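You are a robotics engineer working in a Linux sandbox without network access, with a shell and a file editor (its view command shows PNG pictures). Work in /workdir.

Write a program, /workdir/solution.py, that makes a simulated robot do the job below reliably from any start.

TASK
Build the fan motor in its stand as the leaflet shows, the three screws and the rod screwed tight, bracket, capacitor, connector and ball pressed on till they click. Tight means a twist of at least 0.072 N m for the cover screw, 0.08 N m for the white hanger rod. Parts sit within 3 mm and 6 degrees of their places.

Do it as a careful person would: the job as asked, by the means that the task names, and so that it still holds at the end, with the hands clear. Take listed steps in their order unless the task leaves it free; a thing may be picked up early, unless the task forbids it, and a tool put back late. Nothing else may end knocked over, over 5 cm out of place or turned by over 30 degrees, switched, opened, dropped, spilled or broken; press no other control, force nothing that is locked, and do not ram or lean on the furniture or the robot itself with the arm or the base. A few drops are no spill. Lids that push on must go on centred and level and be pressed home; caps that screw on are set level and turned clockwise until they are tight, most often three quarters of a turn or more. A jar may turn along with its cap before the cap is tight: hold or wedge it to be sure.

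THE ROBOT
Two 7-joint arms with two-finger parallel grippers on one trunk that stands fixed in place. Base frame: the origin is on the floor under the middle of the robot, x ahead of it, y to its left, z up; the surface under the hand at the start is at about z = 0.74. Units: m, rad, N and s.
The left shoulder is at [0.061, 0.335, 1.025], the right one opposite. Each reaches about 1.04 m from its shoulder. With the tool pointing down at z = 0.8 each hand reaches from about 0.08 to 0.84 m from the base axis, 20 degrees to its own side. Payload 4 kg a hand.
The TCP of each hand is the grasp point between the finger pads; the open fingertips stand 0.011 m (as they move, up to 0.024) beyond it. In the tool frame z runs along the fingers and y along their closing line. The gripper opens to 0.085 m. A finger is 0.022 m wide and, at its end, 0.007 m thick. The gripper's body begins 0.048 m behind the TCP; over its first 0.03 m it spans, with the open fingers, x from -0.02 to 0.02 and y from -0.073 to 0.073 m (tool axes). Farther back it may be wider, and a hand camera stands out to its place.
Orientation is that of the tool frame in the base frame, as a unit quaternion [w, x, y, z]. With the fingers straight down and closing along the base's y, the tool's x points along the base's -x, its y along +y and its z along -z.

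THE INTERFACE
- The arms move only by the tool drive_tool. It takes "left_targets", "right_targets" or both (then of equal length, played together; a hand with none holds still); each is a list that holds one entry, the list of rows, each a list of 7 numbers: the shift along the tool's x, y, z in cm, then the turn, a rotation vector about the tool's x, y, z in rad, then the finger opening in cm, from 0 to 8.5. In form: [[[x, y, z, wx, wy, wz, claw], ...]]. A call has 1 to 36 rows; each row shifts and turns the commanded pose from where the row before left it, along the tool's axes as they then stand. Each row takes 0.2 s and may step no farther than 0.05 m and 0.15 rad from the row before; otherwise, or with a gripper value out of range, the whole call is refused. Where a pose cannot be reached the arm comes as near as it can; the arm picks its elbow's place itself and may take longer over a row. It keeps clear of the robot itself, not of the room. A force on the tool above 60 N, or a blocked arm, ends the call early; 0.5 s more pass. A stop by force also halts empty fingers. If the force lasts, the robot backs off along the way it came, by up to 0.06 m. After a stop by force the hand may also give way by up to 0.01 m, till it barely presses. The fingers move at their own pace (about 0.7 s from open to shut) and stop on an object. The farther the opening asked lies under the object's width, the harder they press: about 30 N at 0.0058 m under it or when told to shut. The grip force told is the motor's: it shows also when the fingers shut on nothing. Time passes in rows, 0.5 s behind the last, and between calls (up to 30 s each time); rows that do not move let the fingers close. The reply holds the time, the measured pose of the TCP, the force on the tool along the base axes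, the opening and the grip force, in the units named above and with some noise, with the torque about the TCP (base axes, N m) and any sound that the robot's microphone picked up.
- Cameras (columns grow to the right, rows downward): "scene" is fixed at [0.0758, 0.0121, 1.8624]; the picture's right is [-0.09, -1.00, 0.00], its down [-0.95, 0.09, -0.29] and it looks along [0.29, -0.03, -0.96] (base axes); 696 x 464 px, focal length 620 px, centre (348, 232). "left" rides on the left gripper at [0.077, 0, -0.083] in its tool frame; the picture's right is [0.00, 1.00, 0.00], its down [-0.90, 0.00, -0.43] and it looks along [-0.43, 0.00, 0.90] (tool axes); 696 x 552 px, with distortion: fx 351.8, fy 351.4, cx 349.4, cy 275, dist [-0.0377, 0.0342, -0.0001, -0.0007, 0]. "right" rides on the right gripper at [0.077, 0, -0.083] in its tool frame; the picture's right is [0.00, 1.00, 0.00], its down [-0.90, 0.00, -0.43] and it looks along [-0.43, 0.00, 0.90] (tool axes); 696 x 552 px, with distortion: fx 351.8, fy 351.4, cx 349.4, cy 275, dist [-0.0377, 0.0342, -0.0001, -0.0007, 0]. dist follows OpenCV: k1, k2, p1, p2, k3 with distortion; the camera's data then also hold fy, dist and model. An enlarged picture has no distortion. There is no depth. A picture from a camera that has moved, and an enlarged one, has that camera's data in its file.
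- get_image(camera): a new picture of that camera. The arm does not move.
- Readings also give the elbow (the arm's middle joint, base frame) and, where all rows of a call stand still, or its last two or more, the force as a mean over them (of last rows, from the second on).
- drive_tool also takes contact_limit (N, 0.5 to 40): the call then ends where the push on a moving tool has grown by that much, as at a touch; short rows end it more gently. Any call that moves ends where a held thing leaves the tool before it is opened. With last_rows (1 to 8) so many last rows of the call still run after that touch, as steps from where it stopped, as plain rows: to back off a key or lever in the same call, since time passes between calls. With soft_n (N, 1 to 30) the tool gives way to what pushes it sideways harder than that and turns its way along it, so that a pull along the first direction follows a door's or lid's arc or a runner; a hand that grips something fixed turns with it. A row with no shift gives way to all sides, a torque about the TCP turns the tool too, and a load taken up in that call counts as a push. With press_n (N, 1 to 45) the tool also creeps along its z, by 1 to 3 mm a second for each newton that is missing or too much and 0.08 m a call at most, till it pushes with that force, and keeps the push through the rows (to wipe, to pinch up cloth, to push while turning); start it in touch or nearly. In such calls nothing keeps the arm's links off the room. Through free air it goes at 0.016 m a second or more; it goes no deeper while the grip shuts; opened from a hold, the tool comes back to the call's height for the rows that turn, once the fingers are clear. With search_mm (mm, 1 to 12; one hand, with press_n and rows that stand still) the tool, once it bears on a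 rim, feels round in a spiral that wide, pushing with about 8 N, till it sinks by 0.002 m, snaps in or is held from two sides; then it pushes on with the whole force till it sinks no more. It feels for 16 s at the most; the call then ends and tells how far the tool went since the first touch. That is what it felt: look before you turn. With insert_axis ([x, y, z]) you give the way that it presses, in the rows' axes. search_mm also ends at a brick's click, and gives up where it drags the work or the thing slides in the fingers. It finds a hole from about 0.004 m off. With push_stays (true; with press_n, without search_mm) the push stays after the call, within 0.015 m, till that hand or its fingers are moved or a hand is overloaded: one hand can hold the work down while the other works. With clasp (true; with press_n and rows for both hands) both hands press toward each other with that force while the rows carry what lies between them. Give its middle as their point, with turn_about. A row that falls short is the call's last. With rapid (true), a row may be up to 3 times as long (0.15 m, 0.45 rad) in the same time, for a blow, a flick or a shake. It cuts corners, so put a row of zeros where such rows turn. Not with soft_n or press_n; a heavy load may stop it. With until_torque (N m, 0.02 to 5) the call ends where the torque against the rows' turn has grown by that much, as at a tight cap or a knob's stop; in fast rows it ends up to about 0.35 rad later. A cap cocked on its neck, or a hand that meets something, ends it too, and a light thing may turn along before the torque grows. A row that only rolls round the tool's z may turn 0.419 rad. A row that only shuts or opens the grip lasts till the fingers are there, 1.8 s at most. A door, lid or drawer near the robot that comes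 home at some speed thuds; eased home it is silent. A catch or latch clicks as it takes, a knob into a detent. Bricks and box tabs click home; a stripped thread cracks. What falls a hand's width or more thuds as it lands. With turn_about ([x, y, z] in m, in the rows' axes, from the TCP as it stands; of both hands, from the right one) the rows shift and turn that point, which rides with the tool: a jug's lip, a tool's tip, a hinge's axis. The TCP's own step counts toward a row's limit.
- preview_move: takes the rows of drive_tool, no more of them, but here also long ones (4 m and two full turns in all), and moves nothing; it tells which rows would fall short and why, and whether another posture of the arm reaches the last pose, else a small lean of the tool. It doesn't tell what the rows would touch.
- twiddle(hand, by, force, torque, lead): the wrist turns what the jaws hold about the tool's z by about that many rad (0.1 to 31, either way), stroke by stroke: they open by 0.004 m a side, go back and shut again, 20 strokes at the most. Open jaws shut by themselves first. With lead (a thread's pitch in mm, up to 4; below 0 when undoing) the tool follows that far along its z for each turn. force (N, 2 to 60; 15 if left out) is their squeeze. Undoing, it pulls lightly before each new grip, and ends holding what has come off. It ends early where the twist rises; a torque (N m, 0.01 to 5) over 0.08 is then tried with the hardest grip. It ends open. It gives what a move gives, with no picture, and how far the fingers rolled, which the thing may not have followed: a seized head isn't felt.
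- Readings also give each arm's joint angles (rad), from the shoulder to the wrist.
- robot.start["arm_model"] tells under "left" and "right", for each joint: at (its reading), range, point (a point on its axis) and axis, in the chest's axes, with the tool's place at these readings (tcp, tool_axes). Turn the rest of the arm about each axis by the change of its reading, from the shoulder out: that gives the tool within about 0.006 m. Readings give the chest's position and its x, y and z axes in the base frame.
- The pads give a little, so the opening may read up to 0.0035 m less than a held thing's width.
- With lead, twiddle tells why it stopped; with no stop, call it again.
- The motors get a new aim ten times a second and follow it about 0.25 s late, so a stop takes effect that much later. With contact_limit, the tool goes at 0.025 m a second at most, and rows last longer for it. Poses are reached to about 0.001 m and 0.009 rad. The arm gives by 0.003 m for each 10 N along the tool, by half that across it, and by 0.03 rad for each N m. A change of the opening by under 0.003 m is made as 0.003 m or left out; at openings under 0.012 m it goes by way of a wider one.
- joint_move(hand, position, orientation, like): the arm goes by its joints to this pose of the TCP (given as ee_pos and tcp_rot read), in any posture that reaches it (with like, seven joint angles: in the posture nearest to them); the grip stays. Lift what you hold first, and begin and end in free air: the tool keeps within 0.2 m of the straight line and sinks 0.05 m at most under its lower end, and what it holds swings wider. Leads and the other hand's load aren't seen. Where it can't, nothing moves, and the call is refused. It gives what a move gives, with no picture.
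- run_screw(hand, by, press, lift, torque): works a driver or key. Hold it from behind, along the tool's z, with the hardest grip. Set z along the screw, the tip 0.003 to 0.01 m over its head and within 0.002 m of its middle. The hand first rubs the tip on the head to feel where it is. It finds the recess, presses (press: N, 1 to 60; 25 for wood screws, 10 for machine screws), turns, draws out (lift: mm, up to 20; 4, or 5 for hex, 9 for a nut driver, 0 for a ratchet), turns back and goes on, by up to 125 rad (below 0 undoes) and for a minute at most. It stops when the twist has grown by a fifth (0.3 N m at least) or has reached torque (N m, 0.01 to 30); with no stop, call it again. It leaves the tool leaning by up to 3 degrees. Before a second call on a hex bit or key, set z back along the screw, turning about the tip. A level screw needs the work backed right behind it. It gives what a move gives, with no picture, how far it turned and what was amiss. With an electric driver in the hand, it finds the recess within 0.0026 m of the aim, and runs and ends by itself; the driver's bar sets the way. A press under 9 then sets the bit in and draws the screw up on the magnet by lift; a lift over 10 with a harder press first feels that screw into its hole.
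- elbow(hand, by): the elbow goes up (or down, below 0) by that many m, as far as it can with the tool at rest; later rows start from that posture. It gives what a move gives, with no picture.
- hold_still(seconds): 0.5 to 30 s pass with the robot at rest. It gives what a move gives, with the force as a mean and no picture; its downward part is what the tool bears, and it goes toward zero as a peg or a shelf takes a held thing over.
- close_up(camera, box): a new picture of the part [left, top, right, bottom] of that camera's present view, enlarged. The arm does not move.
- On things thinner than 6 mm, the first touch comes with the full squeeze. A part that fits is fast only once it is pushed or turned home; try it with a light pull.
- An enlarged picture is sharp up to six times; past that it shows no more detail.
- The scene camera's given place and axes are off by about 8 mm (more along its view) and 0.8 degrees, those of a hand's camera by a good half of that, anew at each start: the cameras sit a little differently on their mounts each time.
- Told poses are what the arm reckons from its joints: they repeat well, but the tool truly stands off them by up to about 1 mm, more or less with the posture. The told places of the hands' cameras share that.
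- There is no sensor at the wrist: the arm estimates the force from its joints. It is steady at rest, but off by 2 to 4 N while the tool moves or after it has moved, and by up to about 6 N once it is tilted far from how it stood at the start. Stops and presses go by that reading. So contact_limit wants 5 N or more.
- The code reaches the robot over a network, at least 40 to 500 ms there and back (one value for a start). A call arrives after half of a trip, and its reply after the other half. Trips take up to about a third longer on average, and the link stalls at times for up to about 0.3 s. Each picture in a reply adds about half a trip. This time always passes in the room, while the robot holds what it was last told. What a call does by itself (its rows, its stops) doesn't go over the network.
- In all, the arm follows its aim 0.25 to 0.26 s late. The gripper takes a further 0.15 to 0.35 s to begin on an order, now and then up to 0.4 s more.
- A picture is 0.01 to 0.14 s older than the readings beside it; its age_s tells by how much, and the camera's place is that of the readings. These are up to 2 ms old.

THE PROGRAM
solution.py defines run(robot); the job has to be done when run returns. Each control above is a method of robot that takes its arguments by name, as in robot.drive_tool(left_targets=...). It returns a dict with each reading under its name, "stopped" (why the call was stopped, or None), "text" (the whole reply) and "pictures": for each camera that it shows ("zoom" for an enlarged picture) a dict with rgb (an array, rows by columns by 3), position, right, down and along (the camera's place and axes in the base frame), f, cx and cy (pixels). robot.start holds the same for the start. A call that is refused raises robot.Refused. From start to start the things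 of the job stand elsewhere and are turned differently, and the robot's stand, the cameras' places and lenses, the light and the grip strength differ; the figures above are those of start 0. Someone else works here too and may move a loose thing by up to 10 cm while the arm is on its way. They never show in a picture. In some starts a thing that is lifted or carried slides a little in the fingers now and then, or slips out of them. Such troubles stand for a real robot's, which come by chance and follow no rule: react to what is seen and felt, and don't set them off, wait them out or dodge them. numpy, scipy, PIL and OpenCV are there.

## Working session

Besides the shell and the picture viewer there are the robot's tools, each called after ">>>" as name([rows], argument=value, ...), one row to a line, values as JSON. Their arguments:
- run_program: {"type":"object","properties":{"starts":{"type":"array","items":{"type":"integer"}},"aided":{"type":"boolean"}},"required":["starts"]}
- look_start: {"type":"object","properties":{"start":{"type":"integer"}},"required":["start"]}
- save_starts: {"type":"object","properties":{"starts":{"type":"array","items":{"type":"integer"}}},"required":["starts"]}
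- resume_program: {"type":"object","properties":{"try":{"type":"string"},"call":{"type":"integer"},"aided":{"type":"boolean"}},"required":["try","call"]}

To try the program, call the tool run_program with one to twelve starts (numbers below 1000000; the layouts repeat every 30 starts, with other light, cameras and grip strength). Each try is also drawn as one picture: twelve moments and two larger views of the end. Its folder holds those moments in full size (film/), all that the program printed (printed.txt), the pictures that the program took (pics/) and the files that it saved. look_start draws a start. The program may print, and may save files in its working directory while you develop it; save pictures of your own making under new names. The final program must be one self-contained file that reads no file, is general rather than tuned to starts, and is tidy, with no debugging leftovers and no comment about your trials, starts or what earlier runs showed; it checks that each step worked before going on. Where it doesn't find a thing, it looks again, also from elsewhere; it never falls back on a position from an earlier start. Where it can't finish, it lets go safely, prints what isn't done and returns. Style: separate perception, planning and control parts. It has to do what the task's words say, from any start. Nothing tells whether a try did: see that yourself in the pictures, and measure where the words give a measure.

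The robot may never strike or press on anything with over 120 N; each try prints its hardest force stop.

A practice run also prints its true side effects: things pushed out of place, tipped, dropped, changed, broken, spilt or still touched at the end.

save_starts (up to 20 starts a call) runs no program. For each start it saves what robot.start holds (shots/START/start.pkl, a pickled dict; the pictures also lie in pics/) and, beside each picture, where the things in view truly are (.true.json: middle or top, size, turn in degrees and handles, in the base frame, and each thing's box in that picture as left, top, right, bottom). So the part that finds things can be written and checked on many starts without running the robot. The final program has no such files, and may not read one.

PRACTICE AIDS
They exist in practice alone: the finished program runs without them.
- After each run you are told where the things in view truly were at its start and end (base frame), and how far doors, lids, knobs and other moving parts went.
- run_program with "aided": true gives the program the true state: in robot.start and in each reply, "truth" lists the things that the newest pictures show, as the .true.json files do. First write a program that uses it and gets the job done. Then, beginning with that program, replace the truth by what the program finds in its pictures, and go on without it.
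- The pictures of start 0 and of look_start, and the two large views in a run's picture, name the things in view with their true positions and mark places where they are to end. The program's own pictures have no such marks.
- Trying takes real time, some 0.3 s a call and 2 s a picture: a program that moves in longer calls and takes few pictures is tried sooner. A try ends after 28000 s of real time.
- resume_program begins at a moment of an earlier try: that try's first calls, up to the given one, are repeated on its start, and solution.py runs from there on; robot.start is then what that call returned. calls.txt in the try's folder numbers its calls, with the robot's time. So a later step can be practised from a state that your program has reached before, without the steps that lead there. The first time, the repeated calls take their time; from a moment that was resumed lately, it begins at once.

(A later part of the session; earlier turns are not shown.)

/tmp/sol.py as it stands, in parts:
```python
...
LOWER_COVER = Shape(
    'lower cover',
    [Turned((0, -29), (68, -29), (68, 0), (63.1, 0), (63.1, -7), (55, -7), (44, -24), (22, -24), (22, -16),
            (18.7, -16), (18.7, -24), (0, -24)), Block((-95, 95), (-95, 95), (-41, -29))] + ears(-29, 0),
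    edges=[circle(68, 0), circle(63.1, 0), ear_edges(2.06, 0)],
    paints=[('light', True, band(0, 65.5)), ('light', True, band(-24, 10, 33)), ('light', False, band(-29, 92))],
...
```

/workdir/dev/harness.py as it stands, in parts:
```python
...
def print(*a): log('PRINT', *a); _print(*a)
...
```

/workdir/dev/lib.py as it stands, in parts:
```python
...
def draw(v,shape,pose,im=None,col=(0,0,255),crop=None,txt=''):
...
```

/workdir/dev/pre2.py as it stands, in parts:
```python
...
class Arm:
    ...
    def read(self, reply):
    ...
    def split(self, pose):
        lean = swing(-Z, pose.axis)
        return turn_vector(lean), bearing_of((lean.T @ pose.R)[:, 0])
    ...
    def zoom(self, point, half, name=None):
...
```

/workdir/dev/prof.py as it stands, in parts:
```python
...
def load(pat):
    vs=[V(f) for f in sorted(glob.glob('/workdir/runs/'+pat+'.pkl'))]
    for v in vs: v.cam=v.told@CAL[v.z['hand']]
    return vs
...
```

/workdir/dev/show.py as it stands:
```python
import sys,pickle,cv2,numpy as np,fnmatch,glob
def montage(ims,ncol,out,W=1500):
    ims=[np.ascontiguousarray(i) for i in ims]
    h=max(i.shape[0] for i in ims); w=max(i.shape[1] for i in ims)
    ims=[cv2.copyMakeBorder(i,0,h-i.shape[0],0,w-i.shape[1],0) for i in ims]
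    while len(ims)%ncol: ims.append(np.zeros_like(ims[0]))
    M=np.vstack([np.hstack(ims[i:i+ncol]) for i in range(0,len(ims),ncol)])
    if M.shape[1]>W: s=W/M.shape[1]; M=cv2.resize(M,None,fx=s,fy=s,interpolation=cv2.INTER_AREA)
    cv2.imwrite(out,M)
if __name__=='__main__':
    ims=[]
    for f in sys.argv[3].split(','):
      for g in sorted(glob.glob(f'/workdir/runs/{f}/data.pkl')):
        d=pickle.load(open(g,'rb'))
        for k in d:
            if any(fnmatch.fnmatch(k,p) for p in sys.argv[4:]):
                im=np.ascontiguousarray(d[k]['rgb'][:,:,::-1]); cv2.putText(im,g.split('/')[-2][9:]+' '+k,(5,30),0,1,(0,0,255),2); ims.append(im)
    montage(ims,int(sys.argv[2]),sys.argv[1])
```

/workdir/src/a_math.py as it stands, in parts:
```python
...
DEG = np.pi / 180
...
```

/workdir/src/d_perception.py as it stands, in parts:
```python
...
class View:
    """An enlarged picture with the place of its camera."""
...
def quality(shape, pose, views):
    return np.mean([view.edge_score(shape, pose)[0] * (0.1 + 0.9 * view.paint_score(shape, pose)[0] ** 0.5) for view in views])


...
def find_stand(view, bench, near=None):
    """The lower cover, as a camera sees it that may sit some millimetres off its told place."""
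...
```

View /tmp/m.png

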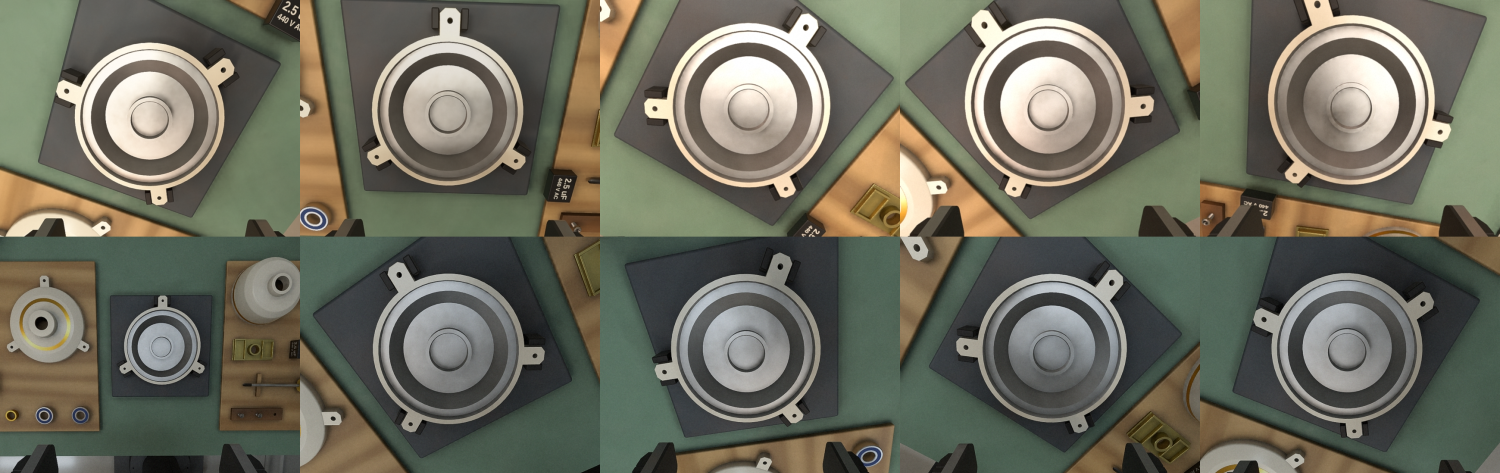

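```bash
cd /workdir; cat > dev/stand.py <<'E'
exec(open('/workdir/dev/lib.py').read())
def pic(base):
    p=json.load(open(base+'.json')); p['rgb']=np.array(Image.open(base+'.png').convert('RGB')); return p
ORG={0:(.45,0),2:(.55,.1),3:(.55,0),5:(.5,.05),6:(.45,-.05)}
ims=[]
for run,n in (('026_start3',9),('026_start5',6),('026_start6',7)):
    s=int(run.split('start')[1]); m=np.array([*ORG[s],0])+[.0178,.0072,.781]
    for k,f in enumerate(sorted(glob.glob(f'/workdir/runs/{run}/pics/*zoom.png'))[:n]):
        v=View(pic(f[:-4])); t=time.time(); st=find_stand(v,0.74,(m,0.025) if k else None)
        print(run,k,None if st is None else ((st.p-m)*1e3,round(st.yaw/DEG,1),round(st.tilt/DEG,1),round(quality(LOWER_COVER,st,[v]),2)),round(time.time()-t,1))
        if st: ims.append(draw(v,LOWER_COVER,st,txt=f'{s} {k}'))
montage(ims[:12],4,'/tmp/m.png',1500)
E
python3 dev/stand.py
```

```text
026_start3 0 (array([-1.  , -5.25, -8.76]), np.float64(-0.3), np.float64(0.6), np.float64(0.85)) 1.0
026_start3 1 (array([-4.36, -1.26, -9.76]), np.float64(-0.2), np.float64(0.5), np.float64(0.92)) 0.3
026_start3 2 (array([-0.92,  3.6 , -9.7 ]), np.float64(-0.2), np.float64(0.3), np.float64(0.92)) 0.3
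026_start3 3 (array([-0.88, -5.62, -9.62]), np.float64(-0.2), np.float64(0.4), np.float64(0.88)) 0.3
026_start3 4 (array([-3.35,  1.65, -9.69]), np.float64(-0.2), np.float64(0.4), np.float64(0.92)) 0.2
026_start3 5 (array([-3.3 , -4.13, -9.67]), np.float64(-0.2), np.float64(0.4), np.float64(0.92)) 0.2
026_start3 6 (array([ 6.02, -2.68,  4.44]), np.float64(-2.3), np.float64(6.4), np.float64(0.58)) 0.2
026_start3 7 (array([ 1.41, -1.49,  7.42]), np.float64(-1.9), np.float64(4.9), np.float64(0.55)) 0.2
026_start3 8 (array([-2.66, -2.18,  1.57]), np.float64(0.9), np.float64(6.3), np.float64(0.45)) 0.2
026_start5 0 (array([ -2.39,   1.3 , -11.62]), np.float64(0.2), np.float64(0.2), np.float64(0.86)) 0.9
026_start5 1 (array([ -4.68,   4.  , -10.68]), np.float64(0.1), np.float64(0.2), np.float64(0.92)) 0.2
026_start5 2 (array([ 1.9 ,  6.05, -7.97]), np.float64(-0.2), np.float64(7.7), np.float64(0.54)) 0.2
026_start5 3 (array([-5.55, -5.18, -4.71]), np.float64(0.7), np.float64(5.3), np.float64(0.52)) 0.2
026_start5 4 (array([ -0.94,   6.43, -10.87]), np.float64(0.1), np.float64(0.3), np.float64(0.92)) 0.2
026_start5 5 (array([ -6.34,  -0.26, -10.88]), np.float64(0.1), np.float64(0.1), np.float64(0.92)) 0.2
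026_start6 0 (array([-0.22,  5.24, -5.5 ]), np.float64(-0.3), np.float64(0.4), np.float64(0.84)) 0.9
026_start6 1 (array([ 2.14,  4.16, -5.93]), np.float64(-0.3), np.float64(0.1), np.float64(0.9)) 0.2
026_start6 2 (array([ 4.56,  0.14, -6.22]), np.float64(-0.4), np.float64(0.1), np.float64(0.9)) 0.2
026_start6 3 (array([-2.32,  2.61, -6.2 ]), np.float64(-0.4), np.float64(0.1), np.float64(0.9)) 0.2
026_start6 4 (array([ 0.95, -6.88, -2.31]), np.float64(-0.3), np.float64(0.7), np.float64(0.91)) 0.2
026_start6 5 (array([-5.18, -2.51, -2.52]), np.float64(-0.2), np.float64(0.8), np.float64(0.92)) 0.2
026_start6 6 (array([ 6.93, -1.48, -2.62]), np.float64(-0.2), np.float64(0.7), np.float64(0.88)) 0.2
```

```bash
cd /workdir && wc -l src/*.py dev/*.py && cat src/a_math.py src/b_solids.py src/c_parts.py
```

```text
   122 src/a_math.py
   188 src/b_solids.py
   161 src/c_parts.py
   364 src/d_perception.py
   412 src/e_planning.py
   143 src/f_control.py
   467 src/g_job.py
    60 dev/ana0.py
    77 dev/arm1.py
    79 dev/arm2.py
    38 dev/base0.py
    40 dev/cal0.py
    10 dev/cal1.py
    44 dev/cal2.py
    18 dev/cal3.py
    29 dev/close.py
    32 dev/col.py
    31 dev/geo.py
   150 dev/harness.py
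    16 dev/kin.py
    49 dev/lib.py
    13 dev/m.py
    26 dev/mech.py
     7 dev/ov.py
   217 dev/pre2.py
    53 dev/prof.py
    44 dev/prof2.py
    15 dev/rad.py
    16 dev/rect.py
    20 dev/resurvey.py
    14 dev/scr.py
    18 dev/show.py
    12 dev/stand.py
     7 dev/sub.py
    29 dev/surv.py
    62 dev/t_collect.py
  3083 total
import copy
import functools
import itertools
from collections import namedtuple

import cv2
import numpy as np
from scipy import ndimage
from scipy.optimize import least_squares
from scipy.spatial.transform import Rotation

MM = 0.001
DEG = np.pi / 180
X, Y, Z = np.eye(3)


# ======================================================================================
# Geometry
# ======================================================================================

def length(v):
    return np.sqrt(np.einsum('...i,...i', v, v))


def largest(v):
    return np.maximum(np.maximum(v[..., 0], v[..., 1]), v[..., 2])


def unit(v):
    return v / np.maximum(length(v), 1e-12)[..., None]


def turn(vector):
    """Rotation matrix of a rotation vector."""
    return cv2.Rodrigues(np.asarray(vector, float))[0]


def turn_vector(matrix):
    return Rotation.from_matrix(matrix).as_rotvec()


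def orthonormal(matrix):
    left, _, right = np.linalg.svd(matrix)
    return left @ right


def wrap(angle, period=2 * np.pi):
    return (angle + period / 2) % period - period / 2


def heading(angle):
    return np.array([np.cos(angle), np.sin(angle), 0.0])


def bearing_of(v):
    return np.arctan2(v[1], v[0])


def angle_between(a, b):
    return np.arccos(np.clip(unit(a) @ unit(b), -1, 1))


def swing(a, b):
    """The smallest rotation that takes direction a to direction b."""
    axis = np.cross(a, b)
    if length(axis) < 1e-9:
        axis = np.cross(a, X if abs(a[0]) < 0.9 else Y)
    return turn(unit(axis) * angle_between(a, b))


class Pose:
    """A rigid transform."""

    def __init__(self, p=(0, 0, 0), R=None):
        self.p = np.array(p, float)
        self.R = np.eye(3) if R is None else np.array(R, float)

    def __matmul__(self, other):
        if isinstance(other, Pose):
            return Pose(self.p + self.R @ other.p, self.R @ other.R)
        return np.asarray(other) @ self.R.T + self.p

    def inv(self):
        return Pose(-self.R.T @ self.p, self.R.T)

    def shifted(self, step):
        return Pose(self.p + step, self.R)

    def turned(self, R, about):
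        return Pose(about + R @ (self.p - about), R @ self.R)

    @property
    def axis(self):
        return self.R[:, 2]

    @property
    def tilt(self):
        return angle_between(self.axis, Z)

    @property
    def yaw(self):
        return bearing_of((swing(self.axis, Z) @ self.R)[:, 0])


def upright(p, yaw=0.0):
    return Pose(p, turn(Z * yaw))


def pointing_down(p, bearing):
    """Tool pose with the fingers straight down and the camera on the side of the bearing."""
    return Pose(p, turn(Z * bearing) @ np.diag([1.0, -1.0, -1.0]))


def leaning(tool, towards, angle, about):
    """The tool leant over about a point, so that its wrist comes towards a bearing."""
    return tool.turned(turn(heading(towards + np.pi / 2) * angle), about)


def lean_and_bearing(tool):
    """Splits a tool's orientation into its lean from straight down and its bearing."""
    lean = swing(-Z, tool.axis)
    return turn_vector(lean), bearing_of((lean.T @ tool.R)[:, 0])


# ======================================================================================
# Shapes: solids to keep clear of, edges and colours to look for (figures in mm)
# ======================================================================================

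class Turned:
    """A solid of revolution about its z axis, given by its outline as (radius, height)."""

    CELL = 0.25 * MM
    STRIDES = (np.cumsum(np.minimum(0.3 * 1.35 ** np.arange(45), 6)) + 0.5) * MM

    def __init__(self, *outline, spacing=5):
        outline = np.array(outline, float) * MM
        self.low, self.high = np.array([0, outline[:, 1].min() - 2 * MM]), outline.max(0)
        cells = (outline - self.low) / self.CELL
        inside = np.zeros(cells.max(0).astype(int)[::-1] + 9, np.uint8)
        cv2.fillPoly(inside, [np.round(cells).astype(np.int32)], 1)
        self.table = (ndimage.distance_transform_edt(1 - inside) - ndimage.distance_transform_edt(inside)).T
        self.table = (self.table + inside.T) * self.CELL
        self.skin = np.vstack([ring_points(r, z, spacing * MM) for r, z in along(outline, spacing * MM)])
        self.box = Block(*np.array([[-self.high[0], self.high[0]]] * 2 + [[self.low[1], self.high[1]]]) / MM, spacing=500)

    def distance(self, points):
        cells = np.stack([np.hypot(points[..., 0], points[..., 1]), points[..., 2] - self.low[1]], -1) / self.CELL
        near = np.clip(np.round(cells), 0, np.array(self.table.shape) - 1).astype(int)
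        beyond = np.maximum(np.abs(cells - near) - 0.5, 0) * self.CELL
        here = self.table[near[..., 0], near[..., 1]]
        return np.where(here > 0, np.hypot(here, length(beyond)), here)

    def crossed(self, starts, directions, ends):
        """Which of the rays pass through it before they end."""
        enters, leaves = self.box.passage(starts, directions)
        ray, stride = np.nonzero((self.STRIDES > enters[:, None]) & (self.STRIDES < np.minimum(leaves, ends)[:, None]))
        inside = self.distance(starts[ray] + directions[ray] * self.STRIDES[stride, None]) < -0.2 * MM
        return np.bincount(ray[inside], minlength=len(starts)) > 0


class Block:
    """A box, given by its spans along x, y and z."""

    def __init__(self, *spans, at=Pose(), spacing=5):
        spans = np.sort(np.array(spans, float)) * MM
        self.inverse, self.half = at.inv().shifted(-spans.mean(1)), np.ptp(spans, axis=1) / 2
        counts = np.ceil(2 * self.half / (spacing * MM)).astype(int) + 1
        cells = np.stack(np.meshgrid(*(np.linspace(-1, 1, n) for n in counts)), -1).reshape(-1, 3)
        self.skin = at @ (spans.mean(1) + self.half * cells[np.abs(cells).max(1) == 1])

    def distance(self, points):
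        out = np.abs(self.inverse @ points) - self.half
        return length(np.maximum(out, 0)) + np.minimum(largest(out), 0)

    def passage(self, starts, directions, inset=0.0):
        """How far along each ray it enters and leaves."""
        pace = 1 / (directions @ self.inverse.R.T + 1e-12)
        middle, half = -(self.inverse @ starts) * pace, (self.half - inset) * np.abs(pace)
        return largest(middle - half), -largest(-middle - half)

    def crossed(self, starts, directions, ends):
        enters, leaves = self.passage(starts, directions, 0.45 * MM)
        return np.maximum(enters, 0.8 * MM) < np.minimum(leaves, ends)


def tube(bore, radius, bottom, top):
    return Turned((bore, bottom), (radius, bottom), (radius, top), (bore, top))


def along(corners, spacing):
    """Points along a polyline."""
    return np.vstack([np.linspace(a, b, int(length(b - a) / spacing) + 2)
                      for a, b in zip(corners[:-1], corners[1:])])


def ring_points(radius, height, spacing):
    count = int(max(8, 2 * np.pi * radius / spacing))
    angles = (np.arange(count) + 0.5) * 2 * np.pi / count
    return np.c_[radius * np.cos(angles), radius * np.sin(angles), np.full(count, height)]


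def circle(radius, height, x=0, y=0):
    """An edge, as rows of point and direction."""
    points = ring_points(radius * MM, height * MM, np.sqrt(radius) * 0.4 * MM)
    return np.c_[points + np.array([x, y, 0]) * MM, unit(np.cross(Z, points))]


def segment(start, end):
    start, end = np.array(start) * MM, np.array(end) * MM
    points = np.linspace(start, end, int(2.5 * np.sqrt(length(end - start) / MM)) + 2)[1:-1]
    return np.c_[points, np.tile(unit(end - start), (len(points), 1))]


def frame(xs, ys, height):
    corners = [(xs[0], ys[0], height), (xs[1], ys[0], height), (xs[1], ys[1], height), (xs[0], ys[1], height)]
    return np.vstack([segment(corners[k - 1], corners[k]) for k in range(4)])


def box_edges(half_x, half_y, bottom, top):
    posts = [segment((i * half_x, j * half_y, bottom), (i * half_x, j * half_y, top)) for i in (-1, 1) for j in (-1, 1)]
    return np.vstack([frame((-half_x, half_x), (-half_y, half_y), z) for z in (bottom, top)] + posts)


def thrice(edges):
    """Edges repeated at the three ears."""
    return np.vstack([(edges.reshape(-1, 3) @ turn(Z * angle).T).reshape(-1, 6) for angle in EAR_ANGLES])


def band(height, *radii):
    return np.vstack([ring_points(r * MM, height * MM, r * MM * 0.4) for r in radii])


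def spots(xs, ys, zs):
    return np.array(list(itertools.product(xs, ys, zs)), float) * MM


class Shape:
    """What a thing is like. Paints are (colour, whether it shows, where); limbs are the round
    walls (radius, height, radius, height) whose outline depends on where they are seen from."""

    def __init__(self, name, solids, edges=(), limbs=(), paints=(), turns=0, lies=(Pose(),), leans=0):
        self.name, self.solids, self.limbs, self.paints = name, solids, limbs, paints
        self.edges = np.vstack([np.zeros((0, 6)), *edges])
        self.turns = turns      # how often it looks the same in a full turn; 0 for a round thing
        self.lies = lies        # how it may rest on a level top at height 0
        self.leans = leans * DEG    # how it typically leans when it has not come to rest flat
        self.skin = np.vstack([solid.skin for solid in solids])
        self.middle = np.array([0, 0, (self.skin[:, 2].min() + self.skin[:, 2].max()) / 2])
        self.size = length(self.skin - self.middle).max()

    def distance(self, points):
        return np.min([solid.distance(points) for solid in self.solids], axis=0)

    def hides(self, points, eye):
        """Which of the points this shape hides from the eye."""
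        directions, ends = unit(eye - points), length(eye - points) - 40 * MM
        if not np.any(length(np.cross(self.middle - points, directions)) < self.size):
            return np.zeros(len(points), bool)
        return np.any([solid.crossed(points, directions, ends) for solid in self.solids], axis=0)

    def detail(self, point, radius):
        """The same shape with only the edges near a point."""
        shape = copy.copy(self)
        shape.edges, shape.limbs = self.edges[length(self.edges[:, :3] - point) < radius], ()
        return shape

    def outline(self, eye):
        """The edges that can be seen from the eye."""
        edges = [self.edges]
        for r0, z0, r1, z1 in self.limbs:
            facing = (r0 * MM + (r1 - r0) / (z1 - z0) * (eye[2] - z0 * MM)) / max(np.hypot(*eye[:2]), MM)
            if abs(facing) < 0.8:
                for angle in bearing_of(eye) + np.arccos(facing) * np.array([-1, 1]):
                    edges.append(segment(heading(angle) * r0 + Z * z0, heading(angle) * r1 + Z * z1))
        edges = np.vstack(edges)
        end_on = np.abs(np.sum(unit(eye - edges[:, :3]) * edges[:, 3:], axis=1)) > 0.96
        return edges[~end_on & ~self.hides(edges[:, :3], eye)]


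class Thing:
    """A shape at a place."""

    def __init__(self, shape, pose, quality=1.0):
        self.shape, self.pose, self.quality = shape, pose, quality
        self.middle = pose @ shape.middle

    def skin(self):
        return self.pose @ self.shape.skin

    def distance(self, points):
        return self.shape.distance(self.pose.inv() @ points)

    def hides(self, points, eye):
        inverse = self.pose.inv()
        return self.shape.hides(inverse @ points, inverse @ eye)

    def lie(self):
        """The way to rest that it is nearest to."""
        if self.shape.turns:
            return max(self.shape.lies, key=lambda lie: lie.R[2] @ self.pose.R[2])
        return min(self.shape.lies, key=lambda lie: abs(lie.tilt - self.pose.tilt))

    @property
    def footing(self):
        """The frame in which it rests in that way: on the floor, if it does not lean."""
        up = self.pose.R[2]
        spin = 0 if self.shape.turns or self.lie.tilt < 0.1 else bearing_of(up) - bearing_of(self.lie.R[2])
        return self.pose @ upright((0, 0, 0), spin) @ self.lie.inv()


EAR_ANGLES = np.array([0, 120, 240]) * DEG
EAR_RADIUS = 78 * MM
BENCH_TOP = 0.74            # roughly; the stand is felt for the true heights
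PLATE_HEIGHT, BOARD_HEIGHT, RIM_HEIGHT = 12 * MM, 8 * MM, 41 * MM


def ears(bottom, top):
    return [Block((66, 86.4), (-8, 8), (bottom, top), at=upright((0, 0, 0), angle)) for angle in EAR_ANGLES]


def ear_edges(hole, height):
    sides = [segment((68, y, height), (82, y, height)) for y in (-8, 8)]
    return thrice(np.vstack([circle(hole, height, x=78)] + sides))


def lying(axis, angle, height, middle):
    """A way to rest: turned over about an axis, with its middle (mm up its own z) at that height."""
    R = turn(axis * angle * DEG)
    return Pose((height * Z - R @ Z * middle) * MM, R)


def pocket(near, far, half):
    walls = [((-half - 2, half + 2), (y, y + 2 * np.sign(y - other))) for y, other in ((near, far), (far, near))]
    walls += [((x, x + 2 * np.sign(x)), (near, far)) for x in (-half, half)]
    return [Block(xs, ys, (0, 9)) for xs, ys in walls]


LOWER_COVER = Shape(
    'lower cover',
    [Turned((0, -29), (68, -29), (68, 0), (63.1, 0), (63.1, -7), (55, -7), (44, -24), (22, -24), (22, -16),
            (18.7, -16), (18.7, -24), (0, -24)), Block((-95, 95), (-95, 95), (-41, -29))] + ears(-29, 0),
    edges=[circle(68, 0), circle(63.1, 0), ear_edges(2.06, 0)],
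    paints=[('light', True, band(0, 65.5)), ('light', True, band(-24, 10, 33)), ('light', False, band(-29, 92))],
    turns=3, lies=[Pose(Z * RIM_HEIGHT)])

BEARING = Shape(
    'bearing', [tube(7.5, 17.5, 0, 11)],
    edges=[circle(14.85, 11), circle(10.3, 11)],
    paints=[('blue', True, band(11, 12.7)), ('blue', False, band(11, 5, 20))], leans=20)

RING = Shape(
    'rotor ring', [tube(51, 62, 0, 14)],
    edges=[circle(61.5, 13.8), circle(51.1, 13.8)],
    paints=[('pale', True, band(14, 56.5)), ('pale', False, band(14, 25, 42))])

STATOR = Shape(
    'stator', [Turned((0, 0), (7.4, 0), (7.4, 8), (50, 8), (50, 26.4), (45, 30), (10, 30), (10, 33), (7.4, 33),
                      (7.4, 101), (6, 104), (0, 104))],
    edges=[circle(49.7, 26.4), circle(18, 30.4), circle(6, 104)], limbs=[(7.4, 36, 7.4, 100)],
    paints=[('copper', True, band(29, 24, 39)), ('copper', False, band(29, 14, 58)), ('pale', True, band(30, 14))],
    leans=29)

SPACER = Shape(
    'spacer', [tube(7.5, 10.8, 0, 10)],
    edges=[circle(10.55, 9.8), circle(7.75, 9.8), circle(10.7, 0.4)], limbs=[(10.75, 0.5, 10.75, 9.5)],
    paints=[('brass', True, band(10, 9.2)), ('brass', False, band(5, 17))], leans=30)

UPPER_COVER = Shape(
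    'upper cover', [Turned((11.3, 0), (67.7, 0), (67.7, 10.2), (62, 13.5), (46, 19.6), (22.5, 24), (22.5, 36.6),
                           (11.3, 36.6))] + ears(0, 10.3),
    edges=[circle(67.45, 10.2), circle(45.8, 19.6), circle(39.8, 20.6), circle(11.3, 36.6), ear_edges(2.7, 10.3)],
    paints=[('pale', True, band(16, 55, 32)), ('brass', True, band(20, 43)), ('pale', False, band(10, 80))],
    turns=3)

SCREW = Shape(
    'screw', [Turned((0, 0), (1.9, 0), (2.3, 0.6), (2.3, 15), (4.4, 15), (4.4, 18.2), (3.6, 20), (0, 20))],
    edges=[circle(4.35, 15), circle(3.6, 20), circle(1.9, 0)], limbs=[(2.3, 1, 2.3, 15), (4.35, 15, 4.35, 18.4)],
    paints=[('steel', True, spots([0], [0], [2, 5, 8, 11, 14])), ('steel', True, band(17.5, 1.5)),
            ('steel', False, band(8, 8))],
    lies=[lying(Y, 81, 3.3, 10), Pose()])

COLLAR = Shape(
    'collar', [tube(7.8, 10.8, 0, 18)],
    edges=[circle(10.65, 17.8), circle(8.1, 17.8), circle(10.7, 0.4)], limbs=[(10.75, 0.5, 10.75, 17.5)],
    paints=[('black', True, band(18, 9.2)), ('black', False, band(9, 19))])

BRACKET = Shape(
    'bracket', [Block((-20, 20), (-38, 38), (0, 3)), tube(7.5, 11, 0, 14)] + pocket(17, 35, 17.6)
    + pocket(-17.5, -35, 14.6),
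    edges=[circle(10.8, 14), circle(8.05, 14), frame((-19.7, 19.7), (-38, 38), 3.4), frame((-17.6, 17.6), (17, 35), 9),
           frame((-14.6, 14.6), (-35, -17.5), 9)],
    paints=[('lime', True, spots([-15, 15], [-10, 0, 10], [3])), ('lime', True, spots([-8, 8], [-26, 26], [3])),
            ('lime', False, band(3, 48))],
    turns=1)

CAPACITOR = Shape(
    'capacitor', [Block((-17, 17), (-8, 8), (0, 26))],
    edges=[box_edges(16.8, 7.8, 0.3, 25.6)],
    paints=[('black', True, spots([-15, 0, 15], [-6, 6], [2, 24])), ('black', False, spots([-25], [0], [8, 13, 18])),
            ('black', False, spots([25], [0], [8, 13, 18]))],
    turns=2, lies=[Pose(), lying(X, 90, 8, 13)], leans=20)

CONNECTOR = Shape(
    'connector', [Block((-14, 14), (-8, 8), (0, 18))],
    edges=[box_edges(13.8, 7.8, 0.3, 17.6)] + [circle(2.2, 18, x, y) for x in (-9, 0, 9) for y in (-4, 4)],
    paints=[('blue', True, spots([-12.5, -4.5, 4.5, 12.5], [-5, 0, 5], [18])), ('blue', False, band(9, 24))],
    turns=2)

ROD = Shape(
    'rod', [Turned((7.5, 0), (14, 0), (14, 30), (10.9, 30), (10.9, 100), (9, 100), (9, 117), (7.9, 118), (0, 118),
                   (0, 25), (7.5, 25))],
    edges=[circle(7.9, 118), circle(10.9, 100), circle(14, 30), circle(14, 0)],
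    limbs=[(10.9, 30, 10.9, 100), (14, 0, 14, 30)],
    paints=[('grey', True, band(height, radius)) for height, radius in ((118, 5), (60, 8), (10, 11))]
    + [('grey', False, np.vstack([band(118, 22), band(0, 28)]))])

BELL = Shape(
    'bell', [Turned((53, 0), (55, 0), (55, 8), (48.9, 43.6), (40, 52), (16, 56), (16, 70), (11.1, 70), (11.1, 52),
                    (46, 43))],
    edges=[circle(15.9, 70), circle(11.25, 70), circle(55, 0.5)], limbs=[(55, 8, 48.9, 43.6)],
    paints=[('pale', True, band(52, 25, 40)), ('pale', False, band(0, 75)), ('pale', False, band(70, 6))])

BALL = Shape(
    'ball', [Turned((9.2, 0), (17, 0), (23.4, 12), (23.4, 22), (9.2, 22))],
    edges=[circle(23.4, 22), circle(9.2, 22)],
    paints=[('black', True, band(22, 13, 20)), ('black', False, band(15, 32))])

STRIP = Shape(
    'screw strip', [Block((-12, 12), (-50, 50), (0, 7))],
    edges=[frame((-12, 12), (-50, 50), 7)] + [circle(2.8, 7, y=y) for y in (-35, 0, 35)],
    paints=[('brown', True, spots([-7, 7], ys, [7])) for ys in ([-45, -20], [20, 45])]
    + [('brown', False, spots([-20, 20], [-30, 0, 30], [0]))],
    turns=2)

DRIVER = Shape(
    'screwdriver', [Turned((0, -101), (2.7, -99), (2.7, 0), (12.5, 3), (12, 24), (16.3, 55), (17, 92), (10, 102), (0, 103)),
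                    Block((2, 21), (-21, 21), (-76, -67)), Block((2, 21), (-21, 21), (50, 75))],
    edges=[circle(12, 24), circle(17, 80)], limbs=[(2.7, -90, 2.7, 0), (12.5, 4, 12, 24), (12, 24, 16.3, 55), (16.3, 55, 17, 90)],
    paints=[('brass', True, spots([0], [-5, 5], [8, 16, 96])), ('black', True, spots([0], [-7, 7], [40, 55, 70]))],
    lies=[lying(Y, 88, 20, 0)])

LEAFLET = Shape('leaflet', [Block((0, 60), (-215, 215), (0, 300), at=Pose(R=turn(Y * 25 * DEG)), spacing=20)])

FULL_OPENING = 85 * MM
CAMERA_ON_TOOL = Pose([0.077, 0, -0.083], np.array([[0, 1, 0], [-0.9028, 0, -0.43], [-0.43, 0, 0.9028]]).T)
WRIST = Turned((0, -360), (48, -360), (48, -76), (0, -76), spacing=25)
HAND_CAMERA = Block((30, 105), (-25, 25), (-125, -68), spacing=14)


def finger_length(opening):
    """How far the fingertips stand beyond the TCP."""
    return np.interp(opening / MM, [0, 14, 20, 30, 40, 55, 70, 85], [23.8, 24.1, 24, 23.4, 22.4, 19.9, 16.1, 11]) * MM


@functools.lru_cache(None)
def gripper_shape(opening_mm):
    half, tip = opening_mm / 2, finger_length(opening_mm * MM) / MM
    span = max(64, half + 31)
    solids = [WRIST, HAND_CAMERA, Block((-20, 20), (-span, span), (-76, -48), spacing=14)]
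    for side in (-1, 1):
        solids += [Block((-11, 11), (side * half, side * (half + 7.5)), (tip - 9, tip), spacing=3),
                   Block((-11, 11), (side * half, side * (half + 14.5)), (tip - 35, tip - 9), spacing=5.5),
                   Block((-20, 20), (side * (half + 6), side * (half + 31)), (tip - 58, tip - 35), spacing=10),
                   Block((-20, 20), (side * (half + 6), side * span), (-48, tip - 58), spacing=14)]
    return Shape('gripper', solids)


def gripper(tool, opening):
    return Thing(gripper_shape(round(opening / MM)), tool)
```

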